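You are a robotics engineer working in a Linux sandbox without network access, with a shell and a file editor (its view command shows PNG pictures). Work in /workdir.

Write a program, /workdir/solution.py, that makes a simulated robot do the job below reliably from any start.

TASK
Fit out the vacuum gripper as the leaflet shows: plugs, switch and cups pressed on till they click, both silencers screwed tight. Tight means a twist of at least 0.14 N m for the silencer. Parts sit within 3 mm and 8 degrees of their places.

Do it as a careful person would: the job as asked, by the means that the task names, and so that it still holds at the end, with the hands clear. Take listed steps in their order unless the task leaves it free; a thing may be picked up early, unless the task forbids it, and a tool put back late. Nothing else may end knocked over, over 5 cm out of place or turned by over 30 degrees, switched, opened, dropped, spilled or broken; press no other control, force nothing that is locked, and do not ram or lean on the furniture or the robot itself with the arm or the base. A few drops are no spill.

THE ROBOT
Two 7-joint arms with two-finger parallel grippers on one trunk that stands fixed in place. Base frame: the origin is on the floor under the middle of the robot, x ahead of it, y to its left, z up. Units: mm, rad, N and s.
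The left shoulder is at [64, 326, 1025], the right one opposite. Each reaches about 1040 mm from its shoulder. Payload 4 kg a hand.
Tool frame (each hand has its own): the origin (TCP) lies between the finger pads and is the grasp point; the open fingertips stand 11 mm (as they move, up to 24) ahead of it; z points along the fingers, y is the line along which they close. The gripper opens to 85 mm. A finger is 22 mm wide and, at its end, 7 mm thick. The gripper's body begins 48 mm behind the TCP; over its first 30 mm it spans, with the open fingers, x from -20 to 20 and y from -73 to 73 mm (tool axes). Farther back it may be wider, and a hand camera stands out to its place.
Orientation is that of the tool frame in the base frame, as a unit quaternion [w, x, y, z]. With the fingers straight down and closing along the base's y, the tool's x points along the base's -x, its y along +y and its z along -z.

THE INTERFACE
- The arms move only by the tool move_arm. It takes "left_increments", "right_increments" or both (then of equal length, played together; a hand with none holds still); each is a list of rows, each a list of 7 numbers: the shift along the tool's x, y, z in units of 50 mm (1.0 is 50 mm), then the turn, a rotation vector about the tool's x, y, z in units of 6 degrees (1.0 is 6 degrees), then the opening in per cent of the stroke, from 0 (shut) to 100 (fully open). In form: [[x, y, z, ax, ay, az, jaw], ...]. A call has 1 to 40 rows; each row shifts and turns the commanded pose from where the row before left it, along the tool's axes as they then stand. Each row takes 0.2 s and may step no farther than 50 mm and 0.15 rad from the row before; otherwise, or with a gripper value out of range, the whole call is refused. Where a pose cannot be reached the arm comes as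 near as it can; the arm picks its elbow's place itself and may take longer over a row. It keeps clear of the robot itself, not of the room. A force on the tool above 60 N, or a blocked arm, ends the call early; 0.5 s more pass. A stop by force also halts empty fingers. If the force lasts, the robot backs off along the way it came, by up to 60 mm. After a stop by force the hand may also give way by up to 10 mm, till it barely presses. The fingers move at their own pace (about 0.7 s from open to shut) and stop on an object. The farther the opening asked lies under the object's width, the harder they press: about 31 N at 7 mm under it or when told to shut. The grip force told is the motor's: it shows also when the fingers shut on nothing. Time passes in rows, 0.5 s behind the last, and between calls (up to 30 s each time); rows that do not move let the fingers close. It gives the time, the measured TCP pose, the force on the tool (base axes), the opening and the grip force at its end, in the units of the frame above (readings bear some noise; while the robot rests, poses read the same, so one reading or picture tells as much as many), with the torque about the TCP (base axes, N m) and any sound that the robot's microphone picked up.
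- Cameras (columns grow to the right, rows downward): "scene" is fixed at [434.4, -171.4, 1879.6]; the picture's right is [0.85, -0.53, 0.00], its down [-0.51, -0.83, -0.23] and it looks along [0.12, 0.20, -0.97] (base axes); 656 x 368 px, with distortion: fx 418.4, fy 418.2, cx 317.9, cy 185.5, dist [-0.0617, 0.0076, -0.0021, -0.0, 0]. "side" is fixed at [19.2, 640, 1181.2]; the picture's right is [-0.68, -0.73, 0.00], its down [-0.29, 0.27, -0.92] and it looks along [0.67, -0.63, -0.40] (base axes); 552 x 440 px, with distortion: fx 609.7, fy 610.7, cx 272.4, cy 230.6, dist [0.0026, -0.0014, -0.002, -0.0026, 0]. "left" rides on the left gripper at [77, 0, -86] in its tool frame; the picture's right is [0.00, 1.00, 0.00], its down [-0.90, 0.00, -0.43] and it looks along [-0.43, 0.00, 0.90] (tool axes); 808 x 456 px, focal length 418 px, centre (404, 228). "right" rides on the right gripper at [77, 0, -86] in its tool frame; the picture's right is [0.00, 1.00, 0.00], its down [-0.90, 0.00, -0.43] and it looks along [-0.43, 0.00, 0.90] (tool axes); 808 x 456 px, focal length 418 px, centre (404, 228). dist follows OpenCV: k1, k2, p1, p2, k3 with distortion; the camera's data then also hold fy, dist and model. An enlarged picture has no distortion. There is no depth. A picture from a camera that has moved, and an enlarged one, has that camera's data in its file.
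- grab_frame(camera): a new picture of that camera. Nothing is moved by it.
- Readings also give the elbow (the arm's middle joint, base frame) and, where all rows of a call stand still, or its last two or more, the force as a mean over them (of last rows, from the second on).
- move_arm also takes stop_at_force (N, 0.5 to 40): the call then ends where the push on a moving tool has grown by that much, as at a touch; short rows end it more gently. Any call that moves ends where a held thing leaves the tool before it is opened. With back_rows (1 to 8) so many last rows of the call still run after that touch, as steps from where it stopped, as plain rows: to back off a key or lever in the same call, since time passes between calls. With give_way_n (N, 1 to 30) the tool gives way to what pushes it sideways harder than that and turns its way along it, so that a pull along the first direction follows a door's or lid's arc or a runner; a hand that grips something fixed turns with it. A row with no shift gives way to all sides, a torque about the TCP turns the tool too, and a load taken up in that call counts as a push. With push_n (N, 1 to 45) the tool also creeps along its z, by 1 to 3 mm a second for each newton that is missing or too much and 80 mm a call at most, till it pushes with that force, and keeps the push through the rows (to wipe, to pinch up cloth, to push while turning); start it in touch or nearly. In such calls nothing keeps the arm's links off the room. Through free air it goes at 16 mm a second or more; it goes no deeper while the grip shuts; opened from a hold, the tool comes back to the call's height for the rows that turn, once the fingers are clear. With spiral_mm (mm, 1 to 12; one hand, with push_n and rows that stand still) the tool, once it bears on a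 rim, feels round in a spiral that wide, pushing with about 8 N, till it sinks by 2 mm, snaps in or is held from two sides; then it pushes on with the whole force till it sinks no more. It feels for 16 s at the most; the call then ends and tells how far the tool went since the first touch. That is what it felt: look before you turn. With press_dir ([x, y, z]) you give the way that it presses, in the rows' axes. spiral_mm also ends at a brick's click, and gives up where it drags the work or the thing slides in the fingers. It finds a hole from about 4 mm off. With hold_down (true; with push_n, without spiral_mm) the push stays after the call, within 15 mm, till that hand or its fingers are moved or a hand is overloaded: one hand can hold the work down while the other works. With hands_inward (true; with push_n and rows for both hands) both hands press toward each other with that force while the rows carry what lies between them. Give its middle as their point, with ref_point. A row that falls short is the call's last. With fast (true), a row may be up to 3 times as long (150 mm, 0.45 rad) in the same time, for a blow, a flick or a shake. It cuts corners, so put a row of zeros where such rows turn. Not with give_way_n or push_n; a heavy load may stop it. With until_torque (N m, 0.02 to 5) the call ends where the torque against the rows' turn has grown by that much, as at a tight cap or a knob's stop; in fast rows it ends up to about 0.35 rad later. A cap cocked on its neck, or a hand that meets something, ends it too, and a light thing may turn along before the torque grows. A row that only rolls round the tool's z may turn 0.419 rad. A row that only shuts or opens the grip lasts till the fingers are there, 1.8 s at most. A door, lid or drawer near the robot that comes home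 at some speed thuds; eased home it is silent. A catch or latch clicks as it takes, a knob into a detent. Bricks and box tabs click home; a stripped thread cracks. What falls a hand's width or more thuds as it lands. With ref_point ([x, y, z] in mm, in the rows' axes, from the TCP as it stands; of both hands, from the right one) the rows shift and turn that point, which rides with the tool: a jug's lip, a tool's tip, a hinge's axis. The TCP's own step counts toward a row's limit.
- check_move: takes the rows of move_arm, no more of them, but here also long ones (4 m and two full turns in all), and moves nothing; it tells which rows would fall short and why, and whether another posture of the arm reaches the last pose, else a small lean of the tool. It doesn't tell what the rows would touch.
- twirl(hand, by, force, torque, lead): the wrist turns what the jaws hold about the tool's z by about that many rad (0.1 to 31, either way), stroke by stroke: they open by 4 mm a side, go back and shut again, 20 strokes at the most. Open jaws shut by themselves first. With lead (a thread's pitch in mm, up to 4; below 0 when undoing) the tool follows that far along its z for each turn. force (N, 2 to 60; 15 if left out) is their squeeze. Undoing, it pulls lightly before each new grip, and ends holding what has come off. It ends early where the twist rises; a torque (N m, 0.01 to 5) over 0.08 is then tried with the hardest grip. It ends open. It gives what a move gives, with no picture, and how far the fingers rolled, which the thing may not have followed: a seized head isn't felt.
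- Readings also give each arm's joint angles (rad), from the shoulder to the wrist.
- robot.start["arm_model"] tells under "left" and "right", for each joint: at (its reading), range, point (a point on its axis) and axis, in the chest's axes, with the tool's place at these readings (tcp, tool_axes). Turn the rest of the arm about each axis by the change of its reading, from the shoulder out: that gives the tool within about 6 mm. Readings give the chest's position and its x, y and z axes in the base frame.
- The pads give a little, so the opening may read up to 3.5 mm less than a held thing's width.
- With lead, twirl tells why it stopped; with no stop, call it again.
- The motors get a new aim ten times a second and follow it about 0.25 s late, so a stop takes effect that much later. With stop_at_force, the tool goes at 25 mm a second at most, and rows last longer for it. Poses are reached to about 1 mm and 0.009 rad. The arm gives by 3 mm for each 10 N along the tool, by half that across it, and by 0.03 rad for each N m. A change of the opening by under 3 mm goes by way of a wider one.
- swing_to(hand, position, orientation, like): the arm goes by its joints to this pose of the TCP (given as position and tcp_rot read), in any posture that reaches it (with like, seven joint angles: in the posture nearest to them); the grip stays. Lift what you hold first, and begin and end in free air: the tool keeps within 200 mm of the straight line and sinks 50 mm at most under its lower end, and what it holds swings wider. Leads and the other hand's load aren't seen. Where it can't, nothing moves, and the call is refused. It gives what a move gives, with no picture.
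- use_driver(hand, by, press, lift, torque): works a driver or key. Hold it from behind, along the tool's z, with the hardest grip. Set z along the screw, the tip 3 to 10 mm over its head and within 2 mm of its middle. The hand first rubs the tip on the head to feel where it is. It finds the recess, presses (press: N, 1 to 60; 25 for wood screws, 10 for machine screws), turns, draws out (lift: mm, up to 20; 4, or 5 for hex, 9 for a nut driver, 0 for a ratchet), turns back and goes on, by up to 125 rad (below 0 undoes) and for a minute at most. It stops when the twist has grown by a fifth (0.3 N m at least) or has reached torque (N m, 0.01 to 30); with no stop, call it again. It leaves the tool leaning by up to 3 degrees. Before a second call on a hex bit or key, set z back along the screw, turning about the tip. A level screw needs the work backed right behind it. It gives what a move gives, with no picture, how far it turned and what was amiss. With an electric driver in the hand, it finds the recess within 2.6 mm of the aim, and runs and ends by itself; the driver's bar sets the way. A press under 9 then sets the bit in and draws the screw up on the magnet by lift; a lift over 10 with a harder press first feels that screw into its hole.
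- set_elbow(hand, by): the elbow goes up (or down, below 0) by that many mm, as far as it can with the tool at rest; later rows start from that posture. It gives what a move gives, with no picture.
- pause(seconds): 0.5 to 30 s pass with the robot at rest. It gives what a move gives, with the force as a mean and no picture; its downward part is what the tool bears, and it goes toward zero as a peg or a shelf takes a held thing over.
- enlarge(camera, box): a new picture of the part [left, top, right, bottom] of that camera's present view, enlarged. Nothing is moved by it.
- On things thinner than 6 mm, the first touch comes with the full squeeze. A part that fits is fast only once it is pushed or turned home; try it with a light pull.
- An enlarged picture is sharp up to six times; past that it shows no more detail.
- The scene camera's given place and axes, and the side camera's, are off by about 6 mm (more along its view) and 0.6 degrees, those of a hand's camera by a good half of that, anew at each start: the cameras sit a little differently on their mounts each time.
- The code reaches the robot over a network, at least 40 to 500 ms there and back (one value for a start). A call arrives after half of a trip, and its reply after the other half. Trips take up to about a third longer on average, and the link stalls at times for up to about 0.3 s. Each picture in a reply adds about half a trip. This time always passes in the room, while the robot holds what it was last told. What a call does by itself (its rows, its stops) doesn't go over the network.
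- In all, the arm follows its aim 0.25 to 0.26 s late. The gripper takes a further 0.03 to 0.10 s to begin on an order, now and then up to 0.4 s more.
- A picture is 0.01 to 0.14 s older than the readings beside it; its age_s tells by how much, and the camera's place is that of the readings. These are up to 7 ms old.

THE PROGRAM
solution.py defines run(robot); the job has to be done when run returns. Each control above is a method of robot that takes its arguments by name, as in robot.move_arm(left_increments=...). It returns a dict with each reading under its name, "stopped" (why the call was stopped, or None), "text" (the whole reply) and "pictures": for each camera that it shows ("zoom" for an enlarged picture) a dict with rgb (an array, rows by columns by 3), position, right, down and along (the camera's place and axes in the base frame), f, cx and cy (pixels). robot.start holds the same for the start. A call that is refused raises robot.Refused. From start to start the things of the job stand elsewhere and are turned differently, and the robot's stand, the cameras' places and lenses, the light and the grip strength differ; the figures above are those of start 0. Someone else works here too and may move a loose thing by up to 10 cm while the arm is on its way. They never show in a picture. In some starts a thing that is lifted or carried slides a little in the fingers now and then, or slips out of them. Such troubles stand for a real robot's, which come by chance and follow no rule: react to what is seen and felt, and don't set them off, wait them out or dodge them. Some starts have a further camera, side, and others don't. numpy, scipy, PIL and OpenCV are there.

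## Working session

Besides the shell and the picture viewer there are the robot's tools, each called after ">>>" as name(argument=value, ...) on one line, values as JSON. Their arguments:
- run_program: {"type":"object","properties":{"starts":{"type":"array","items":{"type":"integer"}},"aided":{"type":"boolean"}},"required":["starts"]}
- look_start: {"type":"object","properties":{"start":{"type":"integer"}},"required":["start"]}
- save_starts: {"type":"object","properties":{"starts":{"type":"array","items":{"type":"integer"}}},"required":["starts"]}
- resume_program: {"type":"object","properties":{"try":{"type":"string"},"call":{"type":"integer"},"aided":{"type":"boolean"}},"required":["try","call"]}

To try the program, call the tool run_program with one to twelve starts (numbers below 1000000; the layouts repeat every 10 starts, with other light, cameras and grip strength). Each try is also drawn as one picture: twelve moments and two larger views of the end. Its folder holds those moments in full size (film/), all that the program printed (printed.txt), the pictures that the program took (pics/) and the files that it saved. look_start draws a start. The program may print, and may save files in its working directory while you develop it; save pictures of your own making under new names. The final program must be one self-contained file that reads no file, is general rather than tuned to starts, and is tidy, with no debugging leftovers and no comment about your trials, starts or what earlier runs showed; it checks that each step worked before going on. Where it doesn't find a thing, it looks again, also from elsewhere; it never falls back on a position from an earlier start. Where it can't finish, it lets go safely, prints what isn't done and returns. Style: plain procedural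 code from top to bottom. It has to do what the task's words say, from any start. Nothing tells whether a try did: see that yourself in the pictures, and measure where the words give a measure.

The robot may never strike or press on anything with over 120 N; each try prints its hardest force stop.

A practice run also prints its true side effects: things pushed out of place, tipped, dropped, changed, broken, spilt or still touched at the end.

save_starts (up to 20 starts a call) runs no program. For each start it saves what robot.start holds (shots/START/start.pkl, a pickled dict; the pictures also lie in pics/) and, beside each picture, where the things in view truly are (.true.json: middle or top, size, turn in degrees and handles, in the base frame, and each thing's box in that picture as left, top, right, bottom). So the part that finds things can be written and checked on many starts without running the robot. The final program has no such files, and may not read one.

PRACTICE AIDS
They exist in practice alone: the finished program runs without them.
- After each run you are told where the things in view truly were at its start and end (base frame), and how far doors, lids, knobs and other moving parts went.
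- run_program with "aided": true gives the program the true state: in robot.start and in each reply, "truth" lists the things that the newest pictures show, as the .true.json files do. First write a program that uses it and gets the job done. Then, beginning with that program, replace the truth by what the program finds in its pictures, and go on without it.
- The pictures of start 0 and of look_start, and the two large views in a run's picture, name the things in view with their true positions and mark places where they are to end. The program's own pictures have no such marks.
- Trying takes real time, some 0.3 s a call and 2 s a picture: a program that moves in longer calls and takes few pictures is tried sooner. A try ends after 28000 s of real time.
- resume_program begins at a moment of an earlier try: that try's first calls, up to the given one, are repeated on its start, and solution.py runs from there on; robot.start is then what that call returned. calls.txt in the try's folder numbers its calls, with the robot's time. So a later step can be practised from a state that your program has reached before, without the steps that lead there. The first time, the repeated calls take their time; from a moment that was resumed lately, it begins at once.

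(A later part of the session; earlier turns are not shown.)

```bash
cd /workdir && cat src/d_vision.py src/e_find.py
```

```text
# ---------------------------------------------------------------- pictures

def make_view(picture, hand=None):
    """A picture with its camera's place. soft holds its blurred square root, in steps of 1 / 4000."""
    rgb, f = picture["rgb"], picture["f"]
    centre = np.array([picture["cx"], picture["cy"]]) - 0.5
    if picture.get("dist") is not None:
        K = np.array([[f, 0, centre[0]], [0, f, centre[1]], [0, 0, 1]])
        rgb = cv2.undistort(rgb, K + np.diag([0, picture["fy"] - f, 0]), np.array(picture["dist"]), None, K)
    u, _, vt = np.linalg.svd(np.stack([picture["right"], picture["down"], picture["along"]], 1))
    view = dict(hand=hand, given=(np.array(picture["position"], float), u @ vt), f=f, centre=centre, fields={},
                soft=cv2.GaussianBlur((4000 * np.sqrt(rgb.astype(np.float32))).astype(np.uint16), (0, 0), 0.8),
                cover=np.full(rgb.shape[:2], -999, np.int16))
    view["c"], view["C"] = view["given"]
    if hand:
        place_camera(view, STATE["frame"][hand], STATE["mount"][hand])
        p, R = tool_pose(hand)
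        for points in finger_pieces(reading(hand, "opening")):
            paint(view, view["cover"], points @ R.T + p, 999)
        view["cover"] = cv2.dilate(view["cover"], np.ones((5, 5)))
    return view


def place_camera(view, frame, mount):
    """Set the camera's place c and axes C in the cell frame, allowing for how it sits on its mount."""
    (origin, axes), (position, given) = frame, view["given"]
    view["c"] = axes.T @ (position + given @ mount[:3] - origin)
    view["C"] = axes.T @ given @ rot(mount[3:] / 1000)


def project(view, points):
    d = (points - view["c"]).reshape(-1, 3) @ view["C"]
    return (d[:, :2] * (view["f"] / np.maximum(d[:, 2:], 1)) + view["centre"]).reshape(points.shape[:-1] + (2,))


def on_plane(view, pixels, z):
    rays = np.c_[(pixels - view["centre"]) / view["f"], np.ones(len(pixels))] @ view["C"].T
    return view["c"] + rays * (z - view["c"][2]) / np.minimum(rays[:, 2:], -1e-3)


def paint(view, image, points, value):
    points = points[(points - view["c"]) @ view["C"][:, 2] > 3]
    if len(points) > 2:
        cv2.fillConvexPoly(image, cv2.convexHull(np.clip(project(view, points), -2e4, 2e4).round().astype(np.int32)), value)


def behind(view, solids):
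    """The view, knowing that these solids hide what lies below them. Its cover holds their heights."""
    slabs = []
    for solid in solids:
        middle, axes, half, radius = solid[0], solid[1:4], solid[4], solid[5, 0]
        rim = (corners(-half[0], half[0], -half[1], half[1], 0, 0)[::2, None] + lathe([(0, radius)])[::5]).reshape(-1, 3)
        levels = np.linspace(-half[2], half[2], int(min(2 + half[2] / 4, 25)))
        slabs += [np.vstack([rim + low * UP, rim + high * UP]) @ axes.T + middle for low, high in zip(levels, levels[1:])]
    cover = np.full_like(view["cover"], -999)
    for points in sorted(slabs, key=lambda points: points[:, 2].max()):
        paint(view, cover, points, round(points[:, 2].max()))
    return dict(view, cover=np.maximum(view["cover"], cv2.dilate(cover, np.ones((5, 5)))))


def shrunk(view, times):
    """The view with fewer pixels, for rough searches."""
    def smaller(image, way):
        return cv2.resize(image, None, fx=1 / times, fy=1 / times, interpolation=way)

    return dict(view, f=view["f"] / times, centre=(view["centre"] + 0.5) / times - 0.5, fields={},
                soft=cv2.GaussianBlur(smaller(view["soft"], cv2.INTER_AREA), (0, 0), 0.6),
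                cover=smaller(view["cover"], cv2.INTER_NEAREST))


def look_up(image, pixels, outside=0.0):
    """The image's values at an array of places."""
    flat = pixels.reshape(-1, pixels.shape[-2], 2).astype(np.float32)
    values = cv2.remap(image, flat, None, cv2.INTER_LINEAR, borderMode=cv2.BORDER_CONSTANT, borderValue=(outside,) * 4)
    return values.reshape(pixels.shape[:-1] + image.shape[2:])


def take_view(hand, target=None, width=0):
    """A picture from the hand; with a target, enlarged to about that width (mm) round it."""
    if target is None:
        call("pause", seconds=0.5)
        return make_view(call("grab_frame", camera=hand)["pictures"][hand], hand)
    p, R = tool_pose(hand)
    d = (target - p - R @ CAMERA_AT) @ R @ CAMERA_AXES
    size = np.array([808, 456])
    half = size / 2 * np.clip(418 * width / d[2] / 456, 1 / 3, 1)
    middle = np.clip(d[:2] / d[2] * 418 + size / 2, half, size - half)
    box = [int(round(b)) for b in (*(middle - half), *(middle + half))]
    return make_view(call("enlarge", camera=hand, box=box)["pictures"]["zoom"], hand)


def draw_shape(view, shape, p, R):
    """The shape's pieces as they cover each other in this view.

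    Gives an image of piece numbers (-1 where there is none), its top left corner in the view,
    and the pieces from back to front, each with the points and pixels of its rim.
    """
    c = R.T @ (view["c"] - p)
    rims = []
    for index in np.argsort([-np.linalg.norm(part["order_at"] - c) for part in shape]):
        points = shape[index]["points"]
        pixels = np.clip(project(view, points @ R.T + p), -2e4, 2e4)
        hull = cv2.convexHull(pixels.astype(np.float32), returnPoints=False)[:, 0]
        rims.append((index, points[hull], pixels[hull]))
    every, size = np.vstack([rim[2] for rim in rims]), np.array(view["cover"].shape[::-1])
    low, high = np.clip(every.min(0) - 4, 0, size - 1).astype(int), np.clip(every.max(0) + 5, 1, size).astype(int)
    layers = np.full((high - low)[::-1], -1, np.int16)
    for index, _, pixels in rims:
        cv2.fillConvexPoly(layers, np.round((pixels - low) * 16).astype(np.int32), int(index), shift=4)
    return layers, low, rims


def whole_outline(view, shape, p, R, spacing=4.0):
    """Points of the shape that would show as edges in this view, and their normals in the picture."""
    layers, low, rims = draw_shape(view, shape, p, R)
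    rank_of, found = np.full(len(shape) + 1, -1), []
    for rank, (index, points, pixels) in enumerate(rims):
        rank_of[index] = rank
        if shape[index]["colour"] == "letters":
            continue
        sides = pixels - np.roll(pixels, 1, 0)
        lengths = np.linalg.norm(sides, axis=1) + 1e-9
        ends = np.cumsum(lengths)
        marks = np.arange(spacing / 2, ends[-1], max(spacing, ends[-1] / 300))
        k = np.searchsorted(ends, marks)
        back = ((ends[k] - marks) / lengths[k])[:, None]
        found.append((points[k] * (1 - back) + points[k - 1] * back, sides[k, ::-1] * [1, -1] / lengths[k, None], np.full(len(k), rank)))
    points, normals, ranks = (np.concatenate(values) for values in zip(*found))
    pixels = project(view, points @ R.T + p) - low
    outer, inner = (np.clip(np.round(pixels + s * normals).astype(int), 0, np.array(layers.shape[::-1]) - 1) for s in (2, -2))
    shown = (rank_of[layers[outer[:, 1], outer[:, 0]]] < ranks) & (rank_of[layers[inner[:, 1], inner[:, 0]]] <= ranks)
    return points[shown], normals[shown]


def outline(view, shape, p, R):
    """The part of the outline that is in sight."""
    points, normals = whole_outline(view, shape, p, R)
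    seen = in_sight(view, points @ R.T + p) if len(points) else []
    return points[seen], normals[seen]


def in_sight(view, points):
    """Which points lie in the picture, with nothing known in front of them."""
    pixels = project(view, points)
    return look_up(view["cover"], pixels, 999.0) < points[..., 2] + 1


def nearest_edges(view, pixels, normals, reach):
    """How far along each normal the best edge lies (pixels), and its strength."""
    steps = np.arange(-reach - 1, reach + 1.01, 0.5)
    line = cv2.remap(view["soft"], (pixels[:, None] + normals[:, None] * steps[:, None]).astype(np.float32), None,
                     cv2.INTER_LINEAR, borderMode=cv2.BORDER_REPLICATE) / 4000
    slope, steps = np.linalg.norm(line[:, 2:] - line[:, :-2], axis=2), steps[1:-1]
    peaks = np.zeros_like(slope)
    peaks[:, 1:-1] = slope[:, 1:-1] * (slope[:, 1:-1] >= np.maximum(slope[:, 2:], slope[:, :-2]))
    k = np.clip((np.sqrt(peaks) * np.exp(-0.5 * (steps / reach) ** 2)).argmax(1), 1, len(steps) - 2)
    i = np.arange(len(k))
    before, top, after = slope[i, k - 1], slope[i, k], slope[i, k + 1]
    return steps[k] + 0.5 * np.clip(0.5 * (before - after) / np.minimum(before - 2 * top + after, -1e-6), -0.5, 0.5), peaks[i, k]


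def fit_edges(shape, views, arrange, spread, reaches, x=None):
    """Fit a shape's outline to the edges in the views.

    arrange(x) gives the shape's pose for the unknowns x, and may move the cameras;
    spread is how far each unknown is expected to lie from 0. Gives x and the share of edges met.
    """
    spread = np.array(spread, float)
    x, met = np.zeros(len(spread)) if x is None else x, 0.0
    for reach in reaches:
        p, R = arrange(x)
        matches, trust, total = [], [], 0
        for view in views:
            points, normals = outline(view, shape, p, R)
            if len(points) > 5:
                pixels = project(view, points @ R.T + p)
                offset, strength = nearest_edges(view, pixels, normals, reach)
                good = strength > 0.12
                total += len(points)
                matches.append((view, points[good], normals[good], ((pixels * normals).sum(1) + offset)[good]))
                trust.append(np.full(good.sum(), 4 * min(1, 40 / len(points))))
        if not matches:
            break

        def misses(x):
            p, R = arrange(x)
            return np.concatenate([(project(view, points @ R.T + p) * normals).sum(1) - edge
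                                   for view, points, normals, edge in matches])

        miss = misses(x)
        slopes = np.array([misses(x + step) - miss for step in np.diag(spread) / 100]) * 100
        change = np.zeros(len(x))
        for _ in range(6):
            weighted = slopes * np.concatenate(trust) / (1 + ((miss + change @ slopes) / max(0.6, reach / 4)) ** 2)
            change = -np.linalg.solve(weighted @ slopes.T + np.eye(len(x)), weighted @ miss + x / spread)
        x = x + change * spread
        met = (np.abs(miss + change @ slopes) < 1.0).sum() / total
    arrange(x)
    return x, met


def packed(values):
    """Values from -1 to 1 as bytes, to save memory."""
    return np.round((values + 1) * 127).astype(np.uint8)


def unpacked(values):
    return values / np.float32(127) - 1


def edge_field(view):
    """Per pixel: the edge's direction as a doubled angle, scaled by how clear the edge is."""
    fields = view["fields"]
    if "edges" not in fields:
        gx, gy = (cv2.Sobel(view["soft"], cv2.CV_32F, *order, scale=0.125 / 4000) for order in ((1, 0), (0, 1)))
        xx, yy, xy = (gx * gx).sum(2), (gy * gy).sum(2), (gx * gy).sum(2)
        field = np.dstack([xx - yy, 2 * xy]) * (np.tanh(np.sqrt(xx + yy) / 0.2) / (xx + yy + 1e-6))[..., None]
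        fields["edges"] = packed(cv2.GaussianBlur(field, (0, 0), 0.7))
    return fields["edges"]


def ramp(values, zero, one):
    return np.clip((values - zero) / (one - zero), 0, 1)


def brightness(view):
    return (view["soft"] / np.float32(4000)) ** 2


def colour_field(view, colour):
    """Per pixel: how well it agrees with a colour, from 0 to 1."""
    fields = view["fields"]
    if colour not in fields:
        logs = np.log(brightness(view) + 8)
        red, blue, light = logs[..., 0] - logs[..., 1], logs[..., 2] - logs[..., 1], logs.mean(2)
        hue, vivid = np.degrees(np.arctan2(blue, red)), np.hypot(red, blue)
        dark = ramp(light - (np.percentile(light, 65) + 5.0) / 2, -0.45, -0.9)
        for name, (middle, spread) in HUES.items():
            fields[name] = packed(ramp(vivid, 0.18, 0.32) * ramp(np.abs((hue - middle + 180) % 360 - 180), spread + 10, spread))
        fields["black"] = packed(dark * ramp(vivid, 0.45, 0.3))
        fields["white"] = packed((1 - dark) * ramp(vivid, 0.35, 0.22))
        fields["steel"] = packed(ramp(light, 3.6, 4.1) * ramp(vivid, 0.4, 0.28))
        fields["letters"] = packed(1 - dark)
    return fields[colour]


def sweep(view, field, points, shifts):
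    """A field's values at the points, for each shift of them, and which are in sight."""
    a, b = ((points - view["c"]) @ view["C"]).astype(np.float32), (shifts @ view["C"]).astype(np.float32)
    scale = np.float32(view["f"]) / np.maximum(a[:, 2, None] + b[:, 2], 1)
    x, y = ((a[:, k, None] + b[:, k]) * scale + np.float32(view["centre"][k]) for k in (0, 1))
    cover = cv2.remap(view["cover"], x, y, cv2.INTER_NEAREST, borderMode=cv2.BORDER_CONSTANT, borderValue=999)
    return unpacked(cv2.remap(field, x, y, cv2.INTER_LINEAR)), cover < points[:, 2, None] + shifts[:, 2] + 1


def edge_scores(view, shape, p, R, shifts):
    """For each shift of the shape: how well edges follow its outline, and the share of it in sight."""
    points, normals = whole_outline(view, shape, p, R)
    if not len(points):
        return np.zeros(len(shifts)), np.zeros(len(shifts))
    return edges_along(view, points @ R.T + p, normals, shifts)


def edges_along(view, points, normals, shifts):
    """For each shift of these points: how well edges with these normals pass through them, and the share of them in sight."""
    some = np.linspace(0, len(points) - 1, min(len(points), 90)).astype(int)
    edges, seen = sweep(view, edge_field(view), points[some], shifts)
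    nx, ny = normals[some].T.astype(np.float32)
    along = (nx * nx - ny * ny) @ (edges[..., 0] * seen) + (2 * nx * ny) @ (edges[..., 1] * seen)
    return along / np.maximum(seen.sum(0), 1), seen.mean(0)


def colour_scores(view, shape, p, R, shifts):
    """For each shift of the shape: how well the picture agrees with its colours."""
    layers, low, _ = draw_shape(view, shape, p, R)
    agree, total = np.zeros(len(shifts)), np.full(len(shifts), 1e-6)
    for index, part in enumerate(shape):
        pixels = np.argwhere(layers == index)[:, ::-1] + low
        if len(pixels):
            points = on_plane(view, pixels[::1 + len(pixels) // 23], (R @ part["points"].mean(0) + p)[2])
            values, seen = sweep(view, colour_field(view, part["colour"]), points, shifts)
            agree += np.sqrt(len(pixels)) * (values * seen).mean(0)
            total += np.sqrt(len(pixels)) * seen.mean(0)
    return agree / total


def scores(kind, views, p, R, shifts=np.zeros((1, 3))):
    """How well a thing at this pose, for each shift, explains the views; and how many views' worth of it they show."""
    shape, total, sight = MODELS[kind]["shape"], np.zeros(len(shifts)), np.zeros(len(shifts))
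    for view in views:
        edges, seen = edge_scores(view, shape, p, R, shifts)
        if seen.any():
            total += seen * edges * (colour_scores(view, shape, p, R, shifts) if kind in PARTS else 1)
            sight += seen
    return total / np.maximum(sight, 0.5), sight


def square_grid(half, step):
    line = np.arange(-half, half + 1e-6, step)
    return np.array([(x, y, 0.0) for x in line for y in line])


# ---------------------------------------------------------------- finding the body

def spot_body(view):
    """Rough place and turn of the body in a view given in the base frame, from its brass and black bosses."""
    scale = view["f"] / (view["c"][2] - PLATE_HEIGHT)
    logs = np.log(cv2.GaussianBlur(brightness(view), (0, 0), 4 * scale) + 8)
    yellow = (logs[..., 0] + logs[..., 1]) / 2 - logs[..., 2] - np.abs(logs[..., 0] - logs[..., 1] - 0.15) / 2
    light = logs.mean(2)
    relief = yellow - cv2.GaussianBlur(yellow, (0, 0), 15 * scale)
    size = 2 * int(10 * scale) + 1
    rows, columns = np.nonzero((relief == cv2.dilate(relief, np.ones((size, size)))) & (relief > 0.05))
    order = np.argsort(-relief[rows, columns])[:40]
    brass, black = (np.array([(x, y, 0.67 * h) for x, y, _, h, _, c in BOSSES if c == colour]) for colour in ("brass", "black"))
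    bare = np.array([(x, y, 0) for x, y in ((-75, 20), (-72, -25), (-15, 20), (-5, -10), (25, -15), (24, -48),
                                            (60, 10), (60, 45), (-55, -50), (-15, 52))])
    turns = np.array([rot_z(a) for a in np.radians(np.arange(0, 360, 2))])
    best = (0.0, None, None)
    for seed in on_plane(view, np.c_[columns[order], rows[order]], PLATE_HEIGHT + brass[0, 2]):
        for at in seed + square_grid(4, 4):
            on_brass, on_black, on_bare = (project(view, (points - brass[0]) @ turns.transpose(0, 2, 1) + at)
                                           for points in (brass, black, bare))
            bare_yellow, bare_light = look_up(yellow, on_bare, np.nan), look_up(light, on_bare, np.nan)
            yellower = np.minimum(look_up(yellow, on_brass, np.nan) - np.median(bare_yellow, 1)[:, None], 0.5)
            darker = np.minimum(np.median(bare_light, 1)[:, None] - look_up(light, on_black, np.nan), 0.8)
            score = np.nan_to_num(2 * yellower.min(1) + darker.mean(1) + darker.min(1) - 4 * bare_yellow.std(1) - bare_light.std(1))
            k = score.argmax()
            if score[k] > best[0]:
                best = (score[k], at - turns[k] @ brass[0], turns[k])
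    return best


def set_frame(hand, origin, axes):
    STATE["frame"][hand] = (origin, axes)
    STATE["aim"][hand] = tool_pose(hand)


def body_guesses():
    """Rough frames of the body: from the scene camera, then from the hands as they turn round."""
    yield spot_body(make_view(STATE["robot"].start["pictures"]["scene"]))
    yield spot_body(make_view(call("grab_frame", camera="scene")["pictures"]["scene"]))
    for bearing, hand in itertools.product((0, 0.6, -0.6, 1.2), HANDS):
        bearing *= 1 if hand == "left" else -1
        set_frame(hand, np.zeros(3), np.eye(3))
        if swing(hand, shoulder(hand) + rot_z(bearing) @ [560, 0, 140], tool_axes(bearing, 0.55)):
            view = take_view(hand)
            swing(hand, *rest_pose(hand))
            yield spot_body(view)


def aim_camera(hands, target, eye, heading=None):
    """Bring a hand camera near to eye, looking at target. Gives the hand, or None.

    heading is the wanted turn of the picture about the line of sight, from the arm's easiest.
    """
    solids, balls, options = obstacles(), hand_balls(85), []
    for hand in hands:
        outward = unit((target - shoulder_in_cell(hand)) * [1, 1, 0])
        for back, roll in itertools.product(range(-120, 281, 40), np.radians(np.arange(-120, 121, 15))):
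            at = eye - back * outward
            along = unit(target - at)
            right = unit(np.cross(along, rot_z(roll) @ outward))
            R = np.stack([right, np.cross(along, right), along], 1) @ CAMERA_AXES.T
            p = at - R @ CAMERA_AT
            cost = strain(hand, p, R) + abs(back) / 40 + (hand != STATE["busy"]) * 1.5
            cost += 3 * abs(right[1]) if heading is None else 2 * abs(roll - heading)
            options.append((cost, hand, p, R))
    tries = 0
    for cost, hand, p, R in sorted(options, key=lambda option: option[0]):
        if np.isinf(cost) or tries == 3:
            break
        if clearance(hand, p, R, balls, solids) > 25:
            tries += 1
            if travel(hand, p, R):
                return hand
    return None


def fit_frame(hand, views, reaches):
    """Fit the body's frame, and how the camera sits on this hand, to that hand's views. True if they agree."""
    origin, axes = STATE["frame"][hand]

    def frame(x):
        return np.r_[origin[:2] + x[:2], PLATE_HEIGHT + x[2]], axes @ rot_z(x[3] / 1000)

    def arrange(x):
        for view in views:
            place_camera(view, frame(x), x[4:])
        return np.zeros(3), np.eye(3)

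    x = np.r_[0, 0, origin[2] - PLATE_HEIGHT, 0, STATE["mount"][hand]]
    x, met = fit_edges(MODELS["body"]["shape"], views, arrange, [5, 5, 0.7, 20, 3, 3, 3, 5, 5, 5], reaches, x)
    if met > 0.5:
        STATE["mount"][hand] = x[4:]
        set_frame(hand, *frame(x))
    for view in views:
        place_camera(view, STATE["frame"][hand], STATE["mount"][hand])
    return met > 0.5


def calibrate(hand):
    """Look at the body from several sides, and fit this hand's frame to it. Gives the views."""
    views = []
    for heading, eye in ((0, (0, -30, 270)), (0.8, (150, -60, 230)), (-0.8, (-150, -60, 230)), (-1.5, (0, -90, 200))):
        if not aim_camera([hand], np.zeros(3), np.array(eye, float), heading):
            continue
        views.append(take_view(hand))
        if len(views) == 1:
            (origin, axes), shifts = STATE["frame"][hand], square_grid(30, 1.5)
            trials = [(edge_scores(views[0], MODELS["body"]["shape"], np.zeros(3), R, shifts)[0], R) for R in map(rot_z, np.radians(np.arange(-6, 7)))]
            score, R = max(trials, key=lambda trial: trial[0].max())
            set_frame(hand, origin + axes @ shifts[score.argmax()], axes @ R)
        if not fit_frame(hand, views, (6, 4, 3, 2) if len(views) == 1 else (14, 10, 7, 5, 3, 2, 2)):
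            return []
    return views if len(views) > 1 else []


def find_body():
    """Settle the cell frame for each hand that can work there. Gives the views taken."""
    for score, origin, axes in body_guesses():
        if score < 1.2:
            continue
        views, STATE["hands"] = [], []
        for hand in HANDS:
            set_frame(hand, origin, axes)
        for hand in sorted(HANDS, key=lambda hand: np.linalg.norm(shoulder_in_cell(hand))):
            if STATE["hands"]:
                if np.linalg.norm(shoulder_in_cell(hand)) > 940:
                    break
                set_frame(hand, *STATE["frame"][STATE["hands"][0]])
            taken = calibrate(hand) or calibrate(hand)
            if not taken:
                break
            views += taken
            STATE["hands"].append(hand)
        if views:
            return views
        if STATE["busy"]:
            park(STATE["busy"])
    return []
```

```bash
cd /workdir && cat src/f_things.py src/g_plan.py
```

```text
# ---------------------------------------------------------------- finding the loose things

def new_thing(kind, p, R, score=1.0):
    return dict(kind=kind, p=p, R=R, score=score, sight=2.0, leaning=False, mounted=False, in_seat=False)


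def middle_of(thing):
    return thing["p"] + thing["R"] @ MODELS[thing["kind"]]["middle"]


def loose_parts():
    return [thing for thing in STATE["things"] if thing["kind"] in PARTS and not thing["in_seat"]]


def hiding_solids():
    """What may hide a loose part: the higher furniture, the body with what is on it, the nests and the leaflet."""
    furniture = [block(*limits) for limits in FURNITURE if TABLE < limits[5] < 300]
    return furniture + MODELS["body"]["solids"] + solids_of([t for t in STATE["things"] if t["kind"] not in PARTS or t["in_seat"]])


def ground(points):
    """The height of what lies under these points: the table, a nest or the body."""
    z = np.full(points.shape[:-1], TABLE)
    for nest in STATE["things"]:
        if nest["kind"] in NESTS:
            z[(np.abs((points - nest["p"]) @ nest["R"])[..., :2] < [57, 54.5]).all(-1)] = NEST_TOP
    z[(np.abs(points[..., :2]) < [124, 74]).all(-1)] = 0
    return z


def resting_ways(kind):
    """The ways in which a part can rest, upright first."""
    if kind == "switch":
        return [np.eye(3), rot_x(np.pi / 2), rot_x(-np.pi / 2), rot_y(np.pi / 2), rot_y(-np.pi / 2), rot_x(np.pi)]
    lying = rot_y(1.32 if kind == "cup" else np.pi / 2)
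    return [np.eye(3), lying] + ([rot_x(np.pi)] if kind in ("plug", "silencer", "cup") else [])


def resting_place(kind, R, middle, level):
    """Where the foot of a part is, if it rests at that level with its middle over that point."""
    model = MODELS[kind]
    return np.r_[(middle - R @ model["middle"])[:2], level - (model["points"] @ R[2]).min()]


def headings(kind, R, step=15):
    round_from_above = kind != "switch" and abs(R[2, 2]) > 0.9
    return [R] if round_from_above else [rot_z(a) @ R for a in np.radians(np.arange(0, 360, step))]


def backed(score, sight):
    """A score, lowered where less than two full views back it."""
    return score * np.sqrt(np.minimum(sight / 2, 1))


def merit(thing):
    """How well a find is borne out. Shiny pins show poorly, most parts stand, few lean, and a closer look may have failed there."""
    favour = -0.15 if thing["leaning"] else (thing["R"][2, 2] > 0.9) * (0.15 if thing["kind"] == "pin" else 0.06)
    failures = sum(other["kind"] == thing["kind"] and np.linalg.norm(middle_of(other) - middle_of(thing)) < 8 for other in STATE["missed"])
    return backed(thing["score"], thing["sight"]) + favour - 0.08 * failures


def refined(thing, views, reaches=(4, 3, 2, 2), slack=3.0):
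    """The thing with its pose fitted to the views. Edges that run on beyond a lying pin's ends count against it."""
    kind, middle = thing["kind"], middle_of(thing)
    tilt = 0.02 if kind != "switch" and abs(thing["R"][2, 2]) < 0.9 else 1e-4
    turn = 0.1 if len(headings(kind, thing["R"])) > 1 or kind not in PARTS else 1e-4
    spread = [slack] * 3 + [0.1] * 3 if thing["leaning"] and len(views) > 1 else [slack, slack, 0.01, tilt, tilt, turn]

    def arrange(x):
        R = rot(x[3:]) @ thing["R"]
        return middle + x[:3] - R @ MODELS[kind]["middle"], R

    p, R = arrange(fit_edges(MODELS[kind]["shape"], views, arrange, spread, reaches)[0])
    score, sight = scores(kind, views, p, R, np.outer((0, -30, 30), R[:, 2]))
    runs_on = max(0, score[1:].mean() - 0.4 * score[0]) if kind == "pin" and tilt > 0.01 else 0
    return dict(thing, p=p, R=R, score=score[0] - runs_on, sight=sight[0])


def stays(thing, views):
    """Whether nothing in these views speaks against a thing's known place."""
    score, sight = scores(thing["kind"], views, thing["p"], thing["R"], square_grid(4, 1))
    return sight.mean() < (0.7 if thing["kind"] in PARTS else 0.3) or score.max() > 0.35 * thing["score"]


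def find_stand(kind, views, around, half, turns):
    """The leaflet or a nest, somewhere round its usual place on the table."""
    shifts, trials = square_grid(half, 4), []
    rough = [shrunk(view, 3) for view in best_views(views, np.array([*around, TABLE]), 4, shifts + [*around, TABLE])]
    for R in map(rot_z, np.radians(turns)):
        score, sight = scores(kind, rough, np.array([*around, TABLE]), R, shifts)
        score *= np.sqrt(sight)
        trials.append((score.max(), shifts[score.argmax()] + [*around, TABLE], R))
    best = sorted(trials, key=lambda trial: -trial[0])[:3]
    found = [refined(refined(new_thing(kind, p, R), rough, (3, 2, 2), 10), views) for _, p, R in best]
    return max(found, key=lambda thing: thing["score"])


def table_grid(step):
    x0, x1, y0, y1 = TABLE_AREA
    x, y = np.meshgrid(np.arange(x0, x1, step), np.arange(y0, y1, step))
    return np.dstack([x, y, np.zeros_like(x)]).astype(float)


def peaks(values, least, size):
    """Rows and columns of the peaks that stand out most from their surroundings."""
    relief = values - 0.6 * cv2.GaussianBlur(values, (0, 0), size)
    found, chosen = np.argwhere((relief >= cv2.dilate(relief, np.ones((size, size)))) & (values > least)), []
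    for cell in found[np.argsort(-relief[tuple(found.T)])]:
        if len(chosen) < 16 and all(np.abs(cell - other).max() > size / 2 for other in chosen):
            chosen.append(cell)
    return chosen


def agreement(views, fields, points):
    """The mean of the fields at these points, over the views that show them."""
    total, sight = np.zeros(points.shape[:-1]), np.zeros(points.shape[:-1])
    for view, field in zip(views, fields):
        pixels = project(view, points)
        seen = look_up(view["cover"], pixels, 999.0) < points[..., 2] + 1
        total += seen * unpacked(look_up(field, pixels))
        sight += seen
    return total / np.maximum(sight, 1)


def colour_seeds(kind, way, views):
    """Places where the views agree on the part's main colour, if it rests this way."""
    model, colour, grid = MODELS[kind], PARTS[kind]["colour"], table_grid(2.5)
    heights = [(part["points"] @ way[2]).mean() for part in model["shape"] if part["colour"] == colour]
    grid[..., 2] = ground(grid) + heights[-1] - (model["points"] @ way[2]).min()
    agree = agreement(views, [colour_field(view, colour) for view in views], grid)
    return [grid[r, c] for r, c in peaks(cv2.GaussianBlur(agree, (0, 0), np.ptp(model["points"][:, 0]) / 9), 0.28, 9)]


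def edge_seeds(kind, way, views):
    """Places where the views show the outline of a colourless part, if it rests this way."""
    grid, rough = table_grid(2.5), [shrunk(view, 1.5) for view in views]
    grid[..., 2] = ground(grid)
    core = grid + UP * (0.8 * np.ptp(MODELS[kind]["points"] @ way[2]))
    busy = agreement(rough, (packed(cv2.GaussianBlur(np.linalg.norm(unpacked(edge_field(view)), axis=2), (0, 0), 2.5)) for view in rough), core)
    best, solids = np.zeros(grid.shape[:2]), obstacles(*(thing for thing in STATE["things"] if thing["kind"] in NESTS))
    for r, c in itertools.product(*(range(0, size, 32) for size in best.shape)):
        cells = np.argwhere(busy[r:r + 32, c:c + 32] > (0.33 if kind == "pin" else 0.15)) + [r, c]
        cells = tuple(cells[distances(grid[tuple(cells.T)] + 6 * UP, solids).min(0) > 3.5].T)
        if len(cells[0]):
            tile = grid[cells]
            at, near = tile.mean(0), best_views(rough, tile.mean(0), 4, tile)
            for R in headings(kind, way, 20):
                if R[1, 2] > -1e-6:
                    score, sight = scores(kind, near, resting_place(kind, R, at, at[2]), R, tile - at)
                    best[cells] = np.maximum(best[cells], backed(score, sight))
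    return [grid[r, c] for r, c in peaks(best, 0.25, 9)]


def best_views(views, at, count, points=None):
    """The nearest views that show something of these points."""
    points = at + square_grid(10, 10) + 12 * UP if points is None else points + 12 * UP
    return sorted((view for view in views if in_sight(view, points).mean() > 0.12), key=lambda view: np.linalg.norm(view["c"] - at))[:count]


def rough_view(view, at, detail):
    """The view with no more than so many pixels to a millimetre at this point."""
    return shrunk(view, max(1, view["f"] / np.linalg.norm(view["c"] - at) / detail))


def part_near(kind, way, views, at, half):
    """The best pose for a part that rests this way near a point."""
    views, trials = best_views(views, at, 5), []
    rough, shifts = [rough_view(view, at, 0.7) for view in views[:3]], square_grid(half, 2)
    for R, level in itertools.product(headings(kind, way), np.unique(ground(at + square_grid(8, 8)))):
        p = resting_place(kind, R, at, level)
        score = scores(kind, rough, p, R, shifts)[0] * (ground(at + shifts) == level)
        trials.append(new_thing(kind, p + shifts[score.argmax()], R, score.max()))
    trials.sort(key=lambda thing: -thing["score"])
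    best = best_fit([thing for thing in trials[:4] if thing["score"] > trials[0]["score"] - 0.12], views)
    while kind == "pin" and way[2, 2] < 0.9 and best["score"] > 0.33:
        before, turned = best, [rot_z(a + b) @ best["R"] for a in (0, np.pi) for b in (0, 0.15, -0.15)]
        best = best_fit([dict(best, p=middle_of(best) + R @ (along * UP - MODELS[kind]["middle"]), R=R)
                         for R in turned for along in (0, 5, -5, 10, -10)], views)
        if best["score"] < before["score"] + 0.03:
            break
    return best


def leaning_near(thing, views):
    """The best pose near this one for a part that may lean on something: it is tipped and shifted in ever smaller steps."""
    kind, views = thing["kind"], best_views(views, middle_of(thing), 5)
    rough = [rough_view(view, middle_of(thing), 0.7) for view in views[:4]]
    for step, reach in ((0.7, 12), (0.5, 9), (0.3, 6), (0.15, 3)):
        shifts, trials = np.array(list(itertools.product(np.linspace(-reach, reach, 9), repeat=3))), []
        for turn in itertools.product((0, step, -step), repeat=3 if kind == "switch" else 2):
            R = thing["R"] @ rot((*turn, 0)[:3])
            p = middle_of(thing) - R @ MODELS[kind]["middle"]
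            score = backed(*scores(kind, rough, p, R, shifts))
            trials.append(dict(thing, p=p + shifts[score.argmax()], R=R, score=score.max(), leaning=True))
        thing = max(trials, key=lambda trial: trial["score"])
    return refined(thing, views)


def best_fit(trials, views):
    return max((refined(thing, views) for thing in trials), key=lambda thing: thing["score"] - 0.2 * clashes(thing))


def overlaps(thing, solids):
    core = MODELS[thing["kind"]]["middle"] * np.linspace(0.3, 1.7, 5)[:, None]
    return gap(np.c_[core @ thing["R"].T + thing["p"], np.full(5, 2.5)], solids) < 0


def clashes(thing):
    """Whether a part would claim room that is taken. It may stand in a nest's collar; a pin upright on the body is a post."""
    if thing["kind"] == "pin" and thing["R"][2, 2] > 0.9 and thing["p"][2] > -1:
        return True
    return overlaps(thing, [solid for solid in obstacles() if np.linalg.norm(solid[0] - thing["p"] - 6 * UP) > 2.5])


def missing(kind):
    return sum(step[0] == kind for step in STEPS) - sum(thing["kind"] == kind for thing in STATE["things"])


def find_parts(views):
    """Add the loose parts that these views show to the known things: clear upright ones first, then the rest."""
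    views, found = [behind(view, hiding_solids()) for view in views], []

    def search(kinds, upright, seeds_of):
        clear = [behind(view, solids_of(loose_parts())) for view in views]
        for kind in filter(missing, kinds):
            for way in resting_ways(kind)[:1] if upright else resting_ways(kind)[1:]:
                trials = [part_near(kind, way, clear, seed, 8 if upright else 12) for seed in seeds_of(kind, way, clear)]
                if way[2, 2] < -0.9:
                    trials += [part_near(kind, np.eye(3), clear, middle_of(thing), 4) for thing in trials if thing["score"] > 0.25]
                found.extend(trials)

    def accept(least):
        for thing in sorted(found, key=lambda thing: -merit(thing)):
            if merit(thing) > least and missing(thing["kind"]) and not clashes(thing):
                STATE["things"].append(thing)

    for kinds, seeds_of in ((("cup", "plug", "cartridge", "switch"), colour_seeds), (("silencer", "sleeve"), colour_seeds),
                            (("silencer", "sleeve", "pin"), edge_seeds)):
        for upright in (True, False):
            search(kinds, upright, seeds_of)
            accept(SURE)
    for kind in filter(missing, PARTS):
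        unused = sorted((thing for thing in found if thing["kind"] == kind and not overlaps(thing, solids_of(loose_parts()))), key=merit)
        found.extend(trial for trial in (leaning_near(thing, views) for thing in unused[-8:]) if trial["sight"] > 1.8)
    accept(0.33)
    return found


def find_things(views):
    """Forget where the loose things were, and find them in these views."""
    known = {thing["kind"]: thing for thing in STATE["things"]}
    STATE["things"] = [thing for thing in STATE["things"] if thing["in_seat"]]
    clear = [behind(view, hiding_solids()) for view in views]
    for kind, (around, half, turns) in STANDS.items():
        thing = known.get(kind)
        if not (thing and thing["score"] > 0.55 and stays(thing, clear)):
            thing = find_stand(kind, clear, around, half, turns)
        if thing["score"] > 0.3:
            STATE["things"].append(thing)
    return find_parts(views)


def survey(views, refit=False):
    """Look over the whole table and find the loose things; from further places if some are missing or doubtful."""
    views = list(views)
    for places in VIEWPOINTS:
        for eye, target in places:
            hand = aim_camera(STATE["hands"], np.array([*target, TABLE]), np.array(eye, float))
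            if hand:
                views.append(take_view(hand))
        for hand in STATE["hands"] if refit else ():
            fit_frame(hand, [view for view in views if view["hand"] == hand], (4, 3, 2, 2))
        find_things(views)
        if not any(map(missing, PARTS)) and all(merit(thing) > SURE for thing in loose_parts()):
            break


# ---------------------------------------------------------------- planning grips

def grips(kind, crosswise=False):
    """Ways to hold a part, best first; crosswise ones only serve to turn it. hold is the part's pose in the tool frame."""
    zones, leans = PARTS[kind]["grips"][:1], (0, 10, -10, 20, -20, 30, -30, -34, 38, -38, 45, -45, 52)
    if crosswise:
        zones, leans = PARTS[kind]["grips"], (90, -90, 70, -70, 110, -110, 135, -135, 145, -145, 180)
    found = []
    for (low, high, middle, across), quarter, lean in itertools.product(zones, range(4 if kind == "switch" else 1), leans):
        width = 42 if quarter % 2 else across
        R, tip, balls = tool_axes(quarter * np.pi / 2, np.radians(lean)).T, fingertip(width), hand_balls(width + 3)
        for aside, depth in itertools.product((0, -4, 4, -8, 8), (2, 4, 6, 9, 12, 15)):
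            p = np.array([aside, 0, tip - depth]) - middle * R[:, 2]
            axis = p + np.outer(np.arange(low, high, 0.5), R[:, 2])
            contact = ((np.abs(axis[:, 0]) < 11) & (axis[:, 2] < tip)).sum() / 2
            if contact >= 8.5 and (kind != "cup" or depth >= 6) and gap(balls, placed(MODELS[kind]["solids"], p, R)) > 0:
                cost = abs(abs(lean) - 90) / 20 + 0.2 * max(0, 9 - depth) if crosswise else abs(lean) / (20 if lean > 0 else 14)
                cost += 0.15 * max(0, 21 - contact) + 0.012 * aside ** 2 + 0.3 * (quarter % 2)
                found.append(dict(cost=cost, family=(quarter, lean), hold=(p, R), width=width))
    return sorted(found + (end_grips(kind) if crosswise else []), key=lambda grip: grip["cost"])


def end_grips(kind):
    """Ways to hold a lying part by its two ends. A cup's hollow lip gives no such hold."""
    length, spins, found = 2 * MODELS[kind]["middle"][2], {"switch": 16, "cup": 0}.get(kind, 1), []
    for sign, spin, aside, depth in itertools.product((1, -1), range(spins), (0, -4, 4, -6, 6), (3, 5, 8)):
        R = rot_x(sign * np.pi / 2) @ rot_z(spin * np.pi / 8)
        p = np.array([aside, 0, fingertip(length) - depth]) - R[:, 2] * length / 2
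        found.append(dict(cost=5 + 0.03 * aside ** 2 - 0.2 * depth, family=("ends", sign, spin), hold=(p, R), width=length))
    return found


def tool_for(p, R, hold):
    """The tool's pose that puts a part, held so, at this pose."""
    axes = R @ hold[1].T
    return p - axes @ hold[0], axes


def easiest_turns(hand, kind, p, R, hold):
    """The part's poses that look alike, with what they cost the arm, easiest first."""
    alike = [R] if kind == "switch" else [R @ rot_z(a) for a in np.radians(np.arange(0, 360, 15))]
    options = []
    for axes in alike:
        sideways, down = abs(axes[2] @ hold[1][1]), -axes[2] @ hold[1][2]
        if sideways < 0.55 and down > 0.5:
            options.append((strain(hand, *tool_for(p, axes, hold)) + 10 * max(0, 0.65 - down) + 12 * max(0, sideways - 0.13), axes))
    return sorted((option for option in options if np.isfinite(option[0])), key=lambda option: option[0])


def ways_out(hand, p, R, balls):
    """Ways from a pose up to cruising height, each a cost and a list of poses: straight up, slanting, or round the shoulder."""
    rise = max(CRUISE - moved_balls(balls, p, R)[:, 2].min(), 15)
    yield 0, [(p + rise * UP, R)]
    if -0.99 < R[2, 2] < -0.5 and p[2] < 0:
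        for direction in (unit(UP - R[:, 2]), -R[:, 2]):
            yield 0.3, [(p + rise * direction / direction[2], R)]
        for via, aside in itertools.product((p - 50 * R[:, 2], p - 20 * R[:, 2]), (0, 0.25, -0.25)):
            raised = (rise + p[2] - via[2]) / np.linalg.norm((via - shoulder_in_cell(hand))[:2])
            yield 0.6, [(via, R), arm_places(hand, joints(hand, via, R) + [aside, -raised, 0, 0, 0, 0])[1:]]


def room_along(hand, way, balls, load, solids):
    """The hand's least room on a way through these poses; minus infinity where it is too tight, for the hand or its load."""
    least, near = 99.0, solids[distances(way[0][0][None], solids)[:, 0] < 170]
    for (p, R), (end, end_axes), spare in zip(way, way[1:], (-1.5, 5)):
        if np.isinf(strain(hand, end, end_axes)):
            return -np.inf
        for share in np.linspace(0, 1, 9) ** 1.6:
            at, axes = p + share * (end - p), rot(share * rotvec(end_axes @ R.T)) @ R
            least = min(least, clearance(hand, at, axes, balls, solids))
            if least < least_room() or np.abs(end - p)[:2].max() > 1 and gap(moved_balls(load, at, axes), near) < spare:
                return -np.inf
    return least


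def best_access(hand, kind, p, turns, grip, solids, bound=np.inf):
    """The cheapest way for the hand to be at a part's place with this grip, and to get there and away."""
    best, load = None, load_balls(kind, grip["hold"])
    shut, opened = hand_balls(grip["width"]), {play: hand_balls(grip["width"] + play) for play in (12, 6)}
    for effort, axes in turns:
        if effort >= bound:
            break
        at, R = tool_for(p, axes, grip["hold"])
        effort += 4 * sum(np.linalg.norm(at - tried) < 8 and np.linalg.norm(R - tried_axes) < 0.3 for tried, tried_axes in STATE["blocked"])
        room_shut = min(clearance(hand, at, R, shut, solids), 5)
        if room_shut < least_room() or effort + 0.5 * (5 - room_shut) >= bound:
            continue
        for play, balls in opened.items():
            if clearance(hand, at, R, balls, solids) < least_room():
                continue
            for cost, way in ways_out(hand, at, R, np.vstack([balls, load])):
                cost += effort + (play < 12) * 0.8
                if cost + 0.5 * (5 - room_shut) < bound:
                    room = room_along(hand, [(at, R)] + way, balls, load, solids)
                    cost += 0.5 * (5 - min(room, room_shut))
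                    if cost < bound:
                        bound, best = cost, dict(cost=cost, p=at, R=R, way=way, opening=grip["width"] + play, part_axes=axes)
    return best


def plan_transfer(thing, goals, bound=np.inf, crosswise=False, ignored=()):
    """The cheapest hand and grip that take a part from where it is to one of the goals (place and axes)."""
    kind, solids, best, turns = thing["kind"], obstacles(thing, *ignored), None, {}
    for grip, hand in itertools.product(grips(kind, crosswise), STATE["hands"]):
        key = (hand, grip["family"])
        if key not in turns:
            turns[key] = [easiest_turns(hand, kind, p, R, grip["hold"]) for p, R in [(thing["p"], thing["R"])] + goals]
        here, *there = turns[key]
        if not here or not any(there):
            continue
        cost = grip["cost"] + 0.7 * (hand != STATE["busy"])
        easiest = min(options[0][0] for options in there if options)
        pick = best_access(hand, kind, thing["p"], here, grip, solids, bound - cost - easiest - 0.1)
        for goal, options in zip(goals, there) if pick else ():
            place = best_access(hand, kind, goal[0], options, grip, solids, bound - cost - pick["cost"] - 0.1)
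            if place:
                bound = cost + pick["cost"] + place["cost"]
                best = dict(cost=bound, thing=thing, hand=hand, grip=grip, pick=pick, goal=goal)
    return best


def free_spots(thing, distance, count):
    """Roomy places on the table, about that far from the shoulders, where a part can be set down; each with the arm's bearing."""
    points = np.array([(x, y, TABLE + 12) for x in range(-320, 421, 20) for y in range(-160, 141, 20)], float)
    room = distances(points, obstacles(thing)[1:]).min(0)
    shoulders = [shoulder_in_cell(hand) for hand in STATE["hands"]]
    away = np.max([np.linalg.norm((points - at)[:, :2], axis=1) for at in shoulders], 0)
    cost = np.abs(away - distance) / 8 - np.minimum(room, 75) + np.abs(points[:, 0]) / 15
    cost += 99 * (np.linalg.norm((points - thing["p"])[:, :2], axis=1) < 90) + 99 * (room < 30)
    spots = []
    for point in points[np.argsort(cost)]:
        if len(spots) < count and all(np.linalg.norm(point - spot) > 80 for spot, _ in spots):
            outward = point - min(shoulders, key=lambda at: np.linalg.norm(at - point))
            spots.append((point, np.arctan2(outward[1], outward[0])))
    return spots


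def upright_goals(thing):
    """Poses in which a part stands free on the table."""
    kind = thing["kind"]
    turns = np.radians(np.arange(0, 360, 45 if kind == "switch" else 360))
    return [(resting_place(kind, R, spot, TABLE), R) for spot, bearing in free_spots(thing, 560, 3) for R in map(rot_z, bearing + turns)]


def lying_ways(kind):
    return [way for way in resting_ways(kind) if abs(way[2, 2]) < 0.9]


def lying_goals(thing):
    """Poses in which a part lies on the table with its top toward the arm, so that a slanting grip can stand it up."""
    kind, onward = thing["kind"], upright_goals(thing)
    for (spot, bearing), turn, way in itertools.product(free_spots(thing, 620, 10), (0, 0.6, -0.6), lying_ways(kind)):
        R = rot_z(bearing + turn + np.pi - np.arctan2(way[1, 2], way[0, 2])) @ way
        p = resting_place(kind, R, spot, TABLE)
        if plan_transfer(dict(thing, p=p, R=R), onward, 9, ignored=[thing]):
            yield p, R


def resting_goals(thing, ways, above=0):
    """Poses in which a part rests in one of these ways, turned anyhow, at free places on the table or just above them."""
    turned = [rot_z(a) @ way for way in ways for a in np.radians(np.arange(0, 360, 30))]
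    return [(resting_place(thing["kind"], R, spot, TABLE + above), R) for spot, _ in free_spots(thing, 600, 3) for R in turned]


def plan_staging(thing, ignored=()):
    """A plan that brings a part a step nearer to standing in a free place: upside down, lying anyhow, lying ready, upright."""
    if thing["R"][2, 2] < -0.9:
        choices = [resting_goals(thing, lying_ways(thing["kind"]), above) for above in (0, 6)] + [resting_goals(thing, [thing["R"]])]
    else:
        plan = plan_transfer(thing, upright_goals(thing), ignored=ignored)
        if plan or thing["R"][2, 2] > 0.9:
            return plan
        choices = itertools.chain(([goal] for goal in itertools.islice(lying_goals(thing), 6)), [resting_goals(thing, [thing["R"]])])
    return next(filter(None, (plan_transfer(thing, goals, crosswise=True, ignored=ignored) for goals in choices)), None)


def plan_step(kind, seat):
    """What to do next to get a part of this kind to its seat: take it there, restage it, or clear a neighbour away."""
    candidates = [thing for thing in STATE["things"] if thing["in_seat"] and not thing["mounted"]]
    candidates = candidates or sorted((t for t in loose_parts() if t["kind"] == kind), key=lambda t: np.linalg.norm(t["p"] - seat))
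    best = None
    for thing in candidates:
        best = plan_transfer(thing, [(seat, np.eye(3))], best["cost"] - 1 if best else 13) or best
    if best:
        return dict(best, to_seat=True)
    for plan in filter(None, map(plan_staging, candidates)):
        return dict(plan, to_seat=False)
    for thing in candidates:
        others = sorted((other for other in loose_parts() if other is not thing), key=lambda other: np.linalg.norm(other["p"] - thing["p"]))
        near = [other for other in others if np.linalg.norm(other["p"] - thing["p"]) < 120]
        if near and plan_staging(thing, near):
            for plan in filter(None, map(plan_staging, near)):
                return dict(plan, to_seat=False)
    return None


def plan_somehow(kind, seat):
    """The next step for this seat; with less room for the hand if the table was just looked over and nothing else is left."""
    for allowance in (0, 3.5, 7) if STATE["fresh"] else (0,):
        STATE["allowance"] = allowance
        plan = plan_step(kind, seat)
        if plan:
            return plan
    return None


def plan_strokes(thing):
    """The hand, grip and range of turns (from the first, clockwise) for screwing a silencer down."""
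    solids, best, step = obstacles(thing), None, np.radians(10)
    for grip, hand in itertools.product(grips("silencer"), STATE["hands"]):
        if abs((grip["hold"][0] + 35 * grip["hold"][1][:, 2])[0]) > 1 or best and grip["cost"] > best["cost"]:
            continue
        balls = np.vstack([hand_balls(grip["width"]), hand_balls(grip["width"] + 10)])
        poses = [tool_for(thing["p"] - 2 * UP, rot_z(-k * step), grip["hold"]) for k in range(36)]
        efforts = np.array([strain(hand, p, R) + (0 if clearance(hand, p, R, balls, solids) > 3 else np.inf) for p, R in poses])
        for first, count in itertools.product(range(36), range(5, 23, 2)):
            cost = grip["cost"] + 0.5 * efforts.take(range(first - 1, first + count + 2), mode="wrap").max() + 25 / count
            cost += 0.7 * (hand != STATE["busy"])
            if cost < (best["cost"] if best else np.inf):
                way = next(ways_out(hand, *poses[first], balls))[1]
                if room_along(hand, [poses[first]] + way, balls, balls[:0], solids) > 0:
                    best = dict(cost=cost, hand=hand, grip=grip, first=-first * step, sweep=count * step, way=way)
    return best
```

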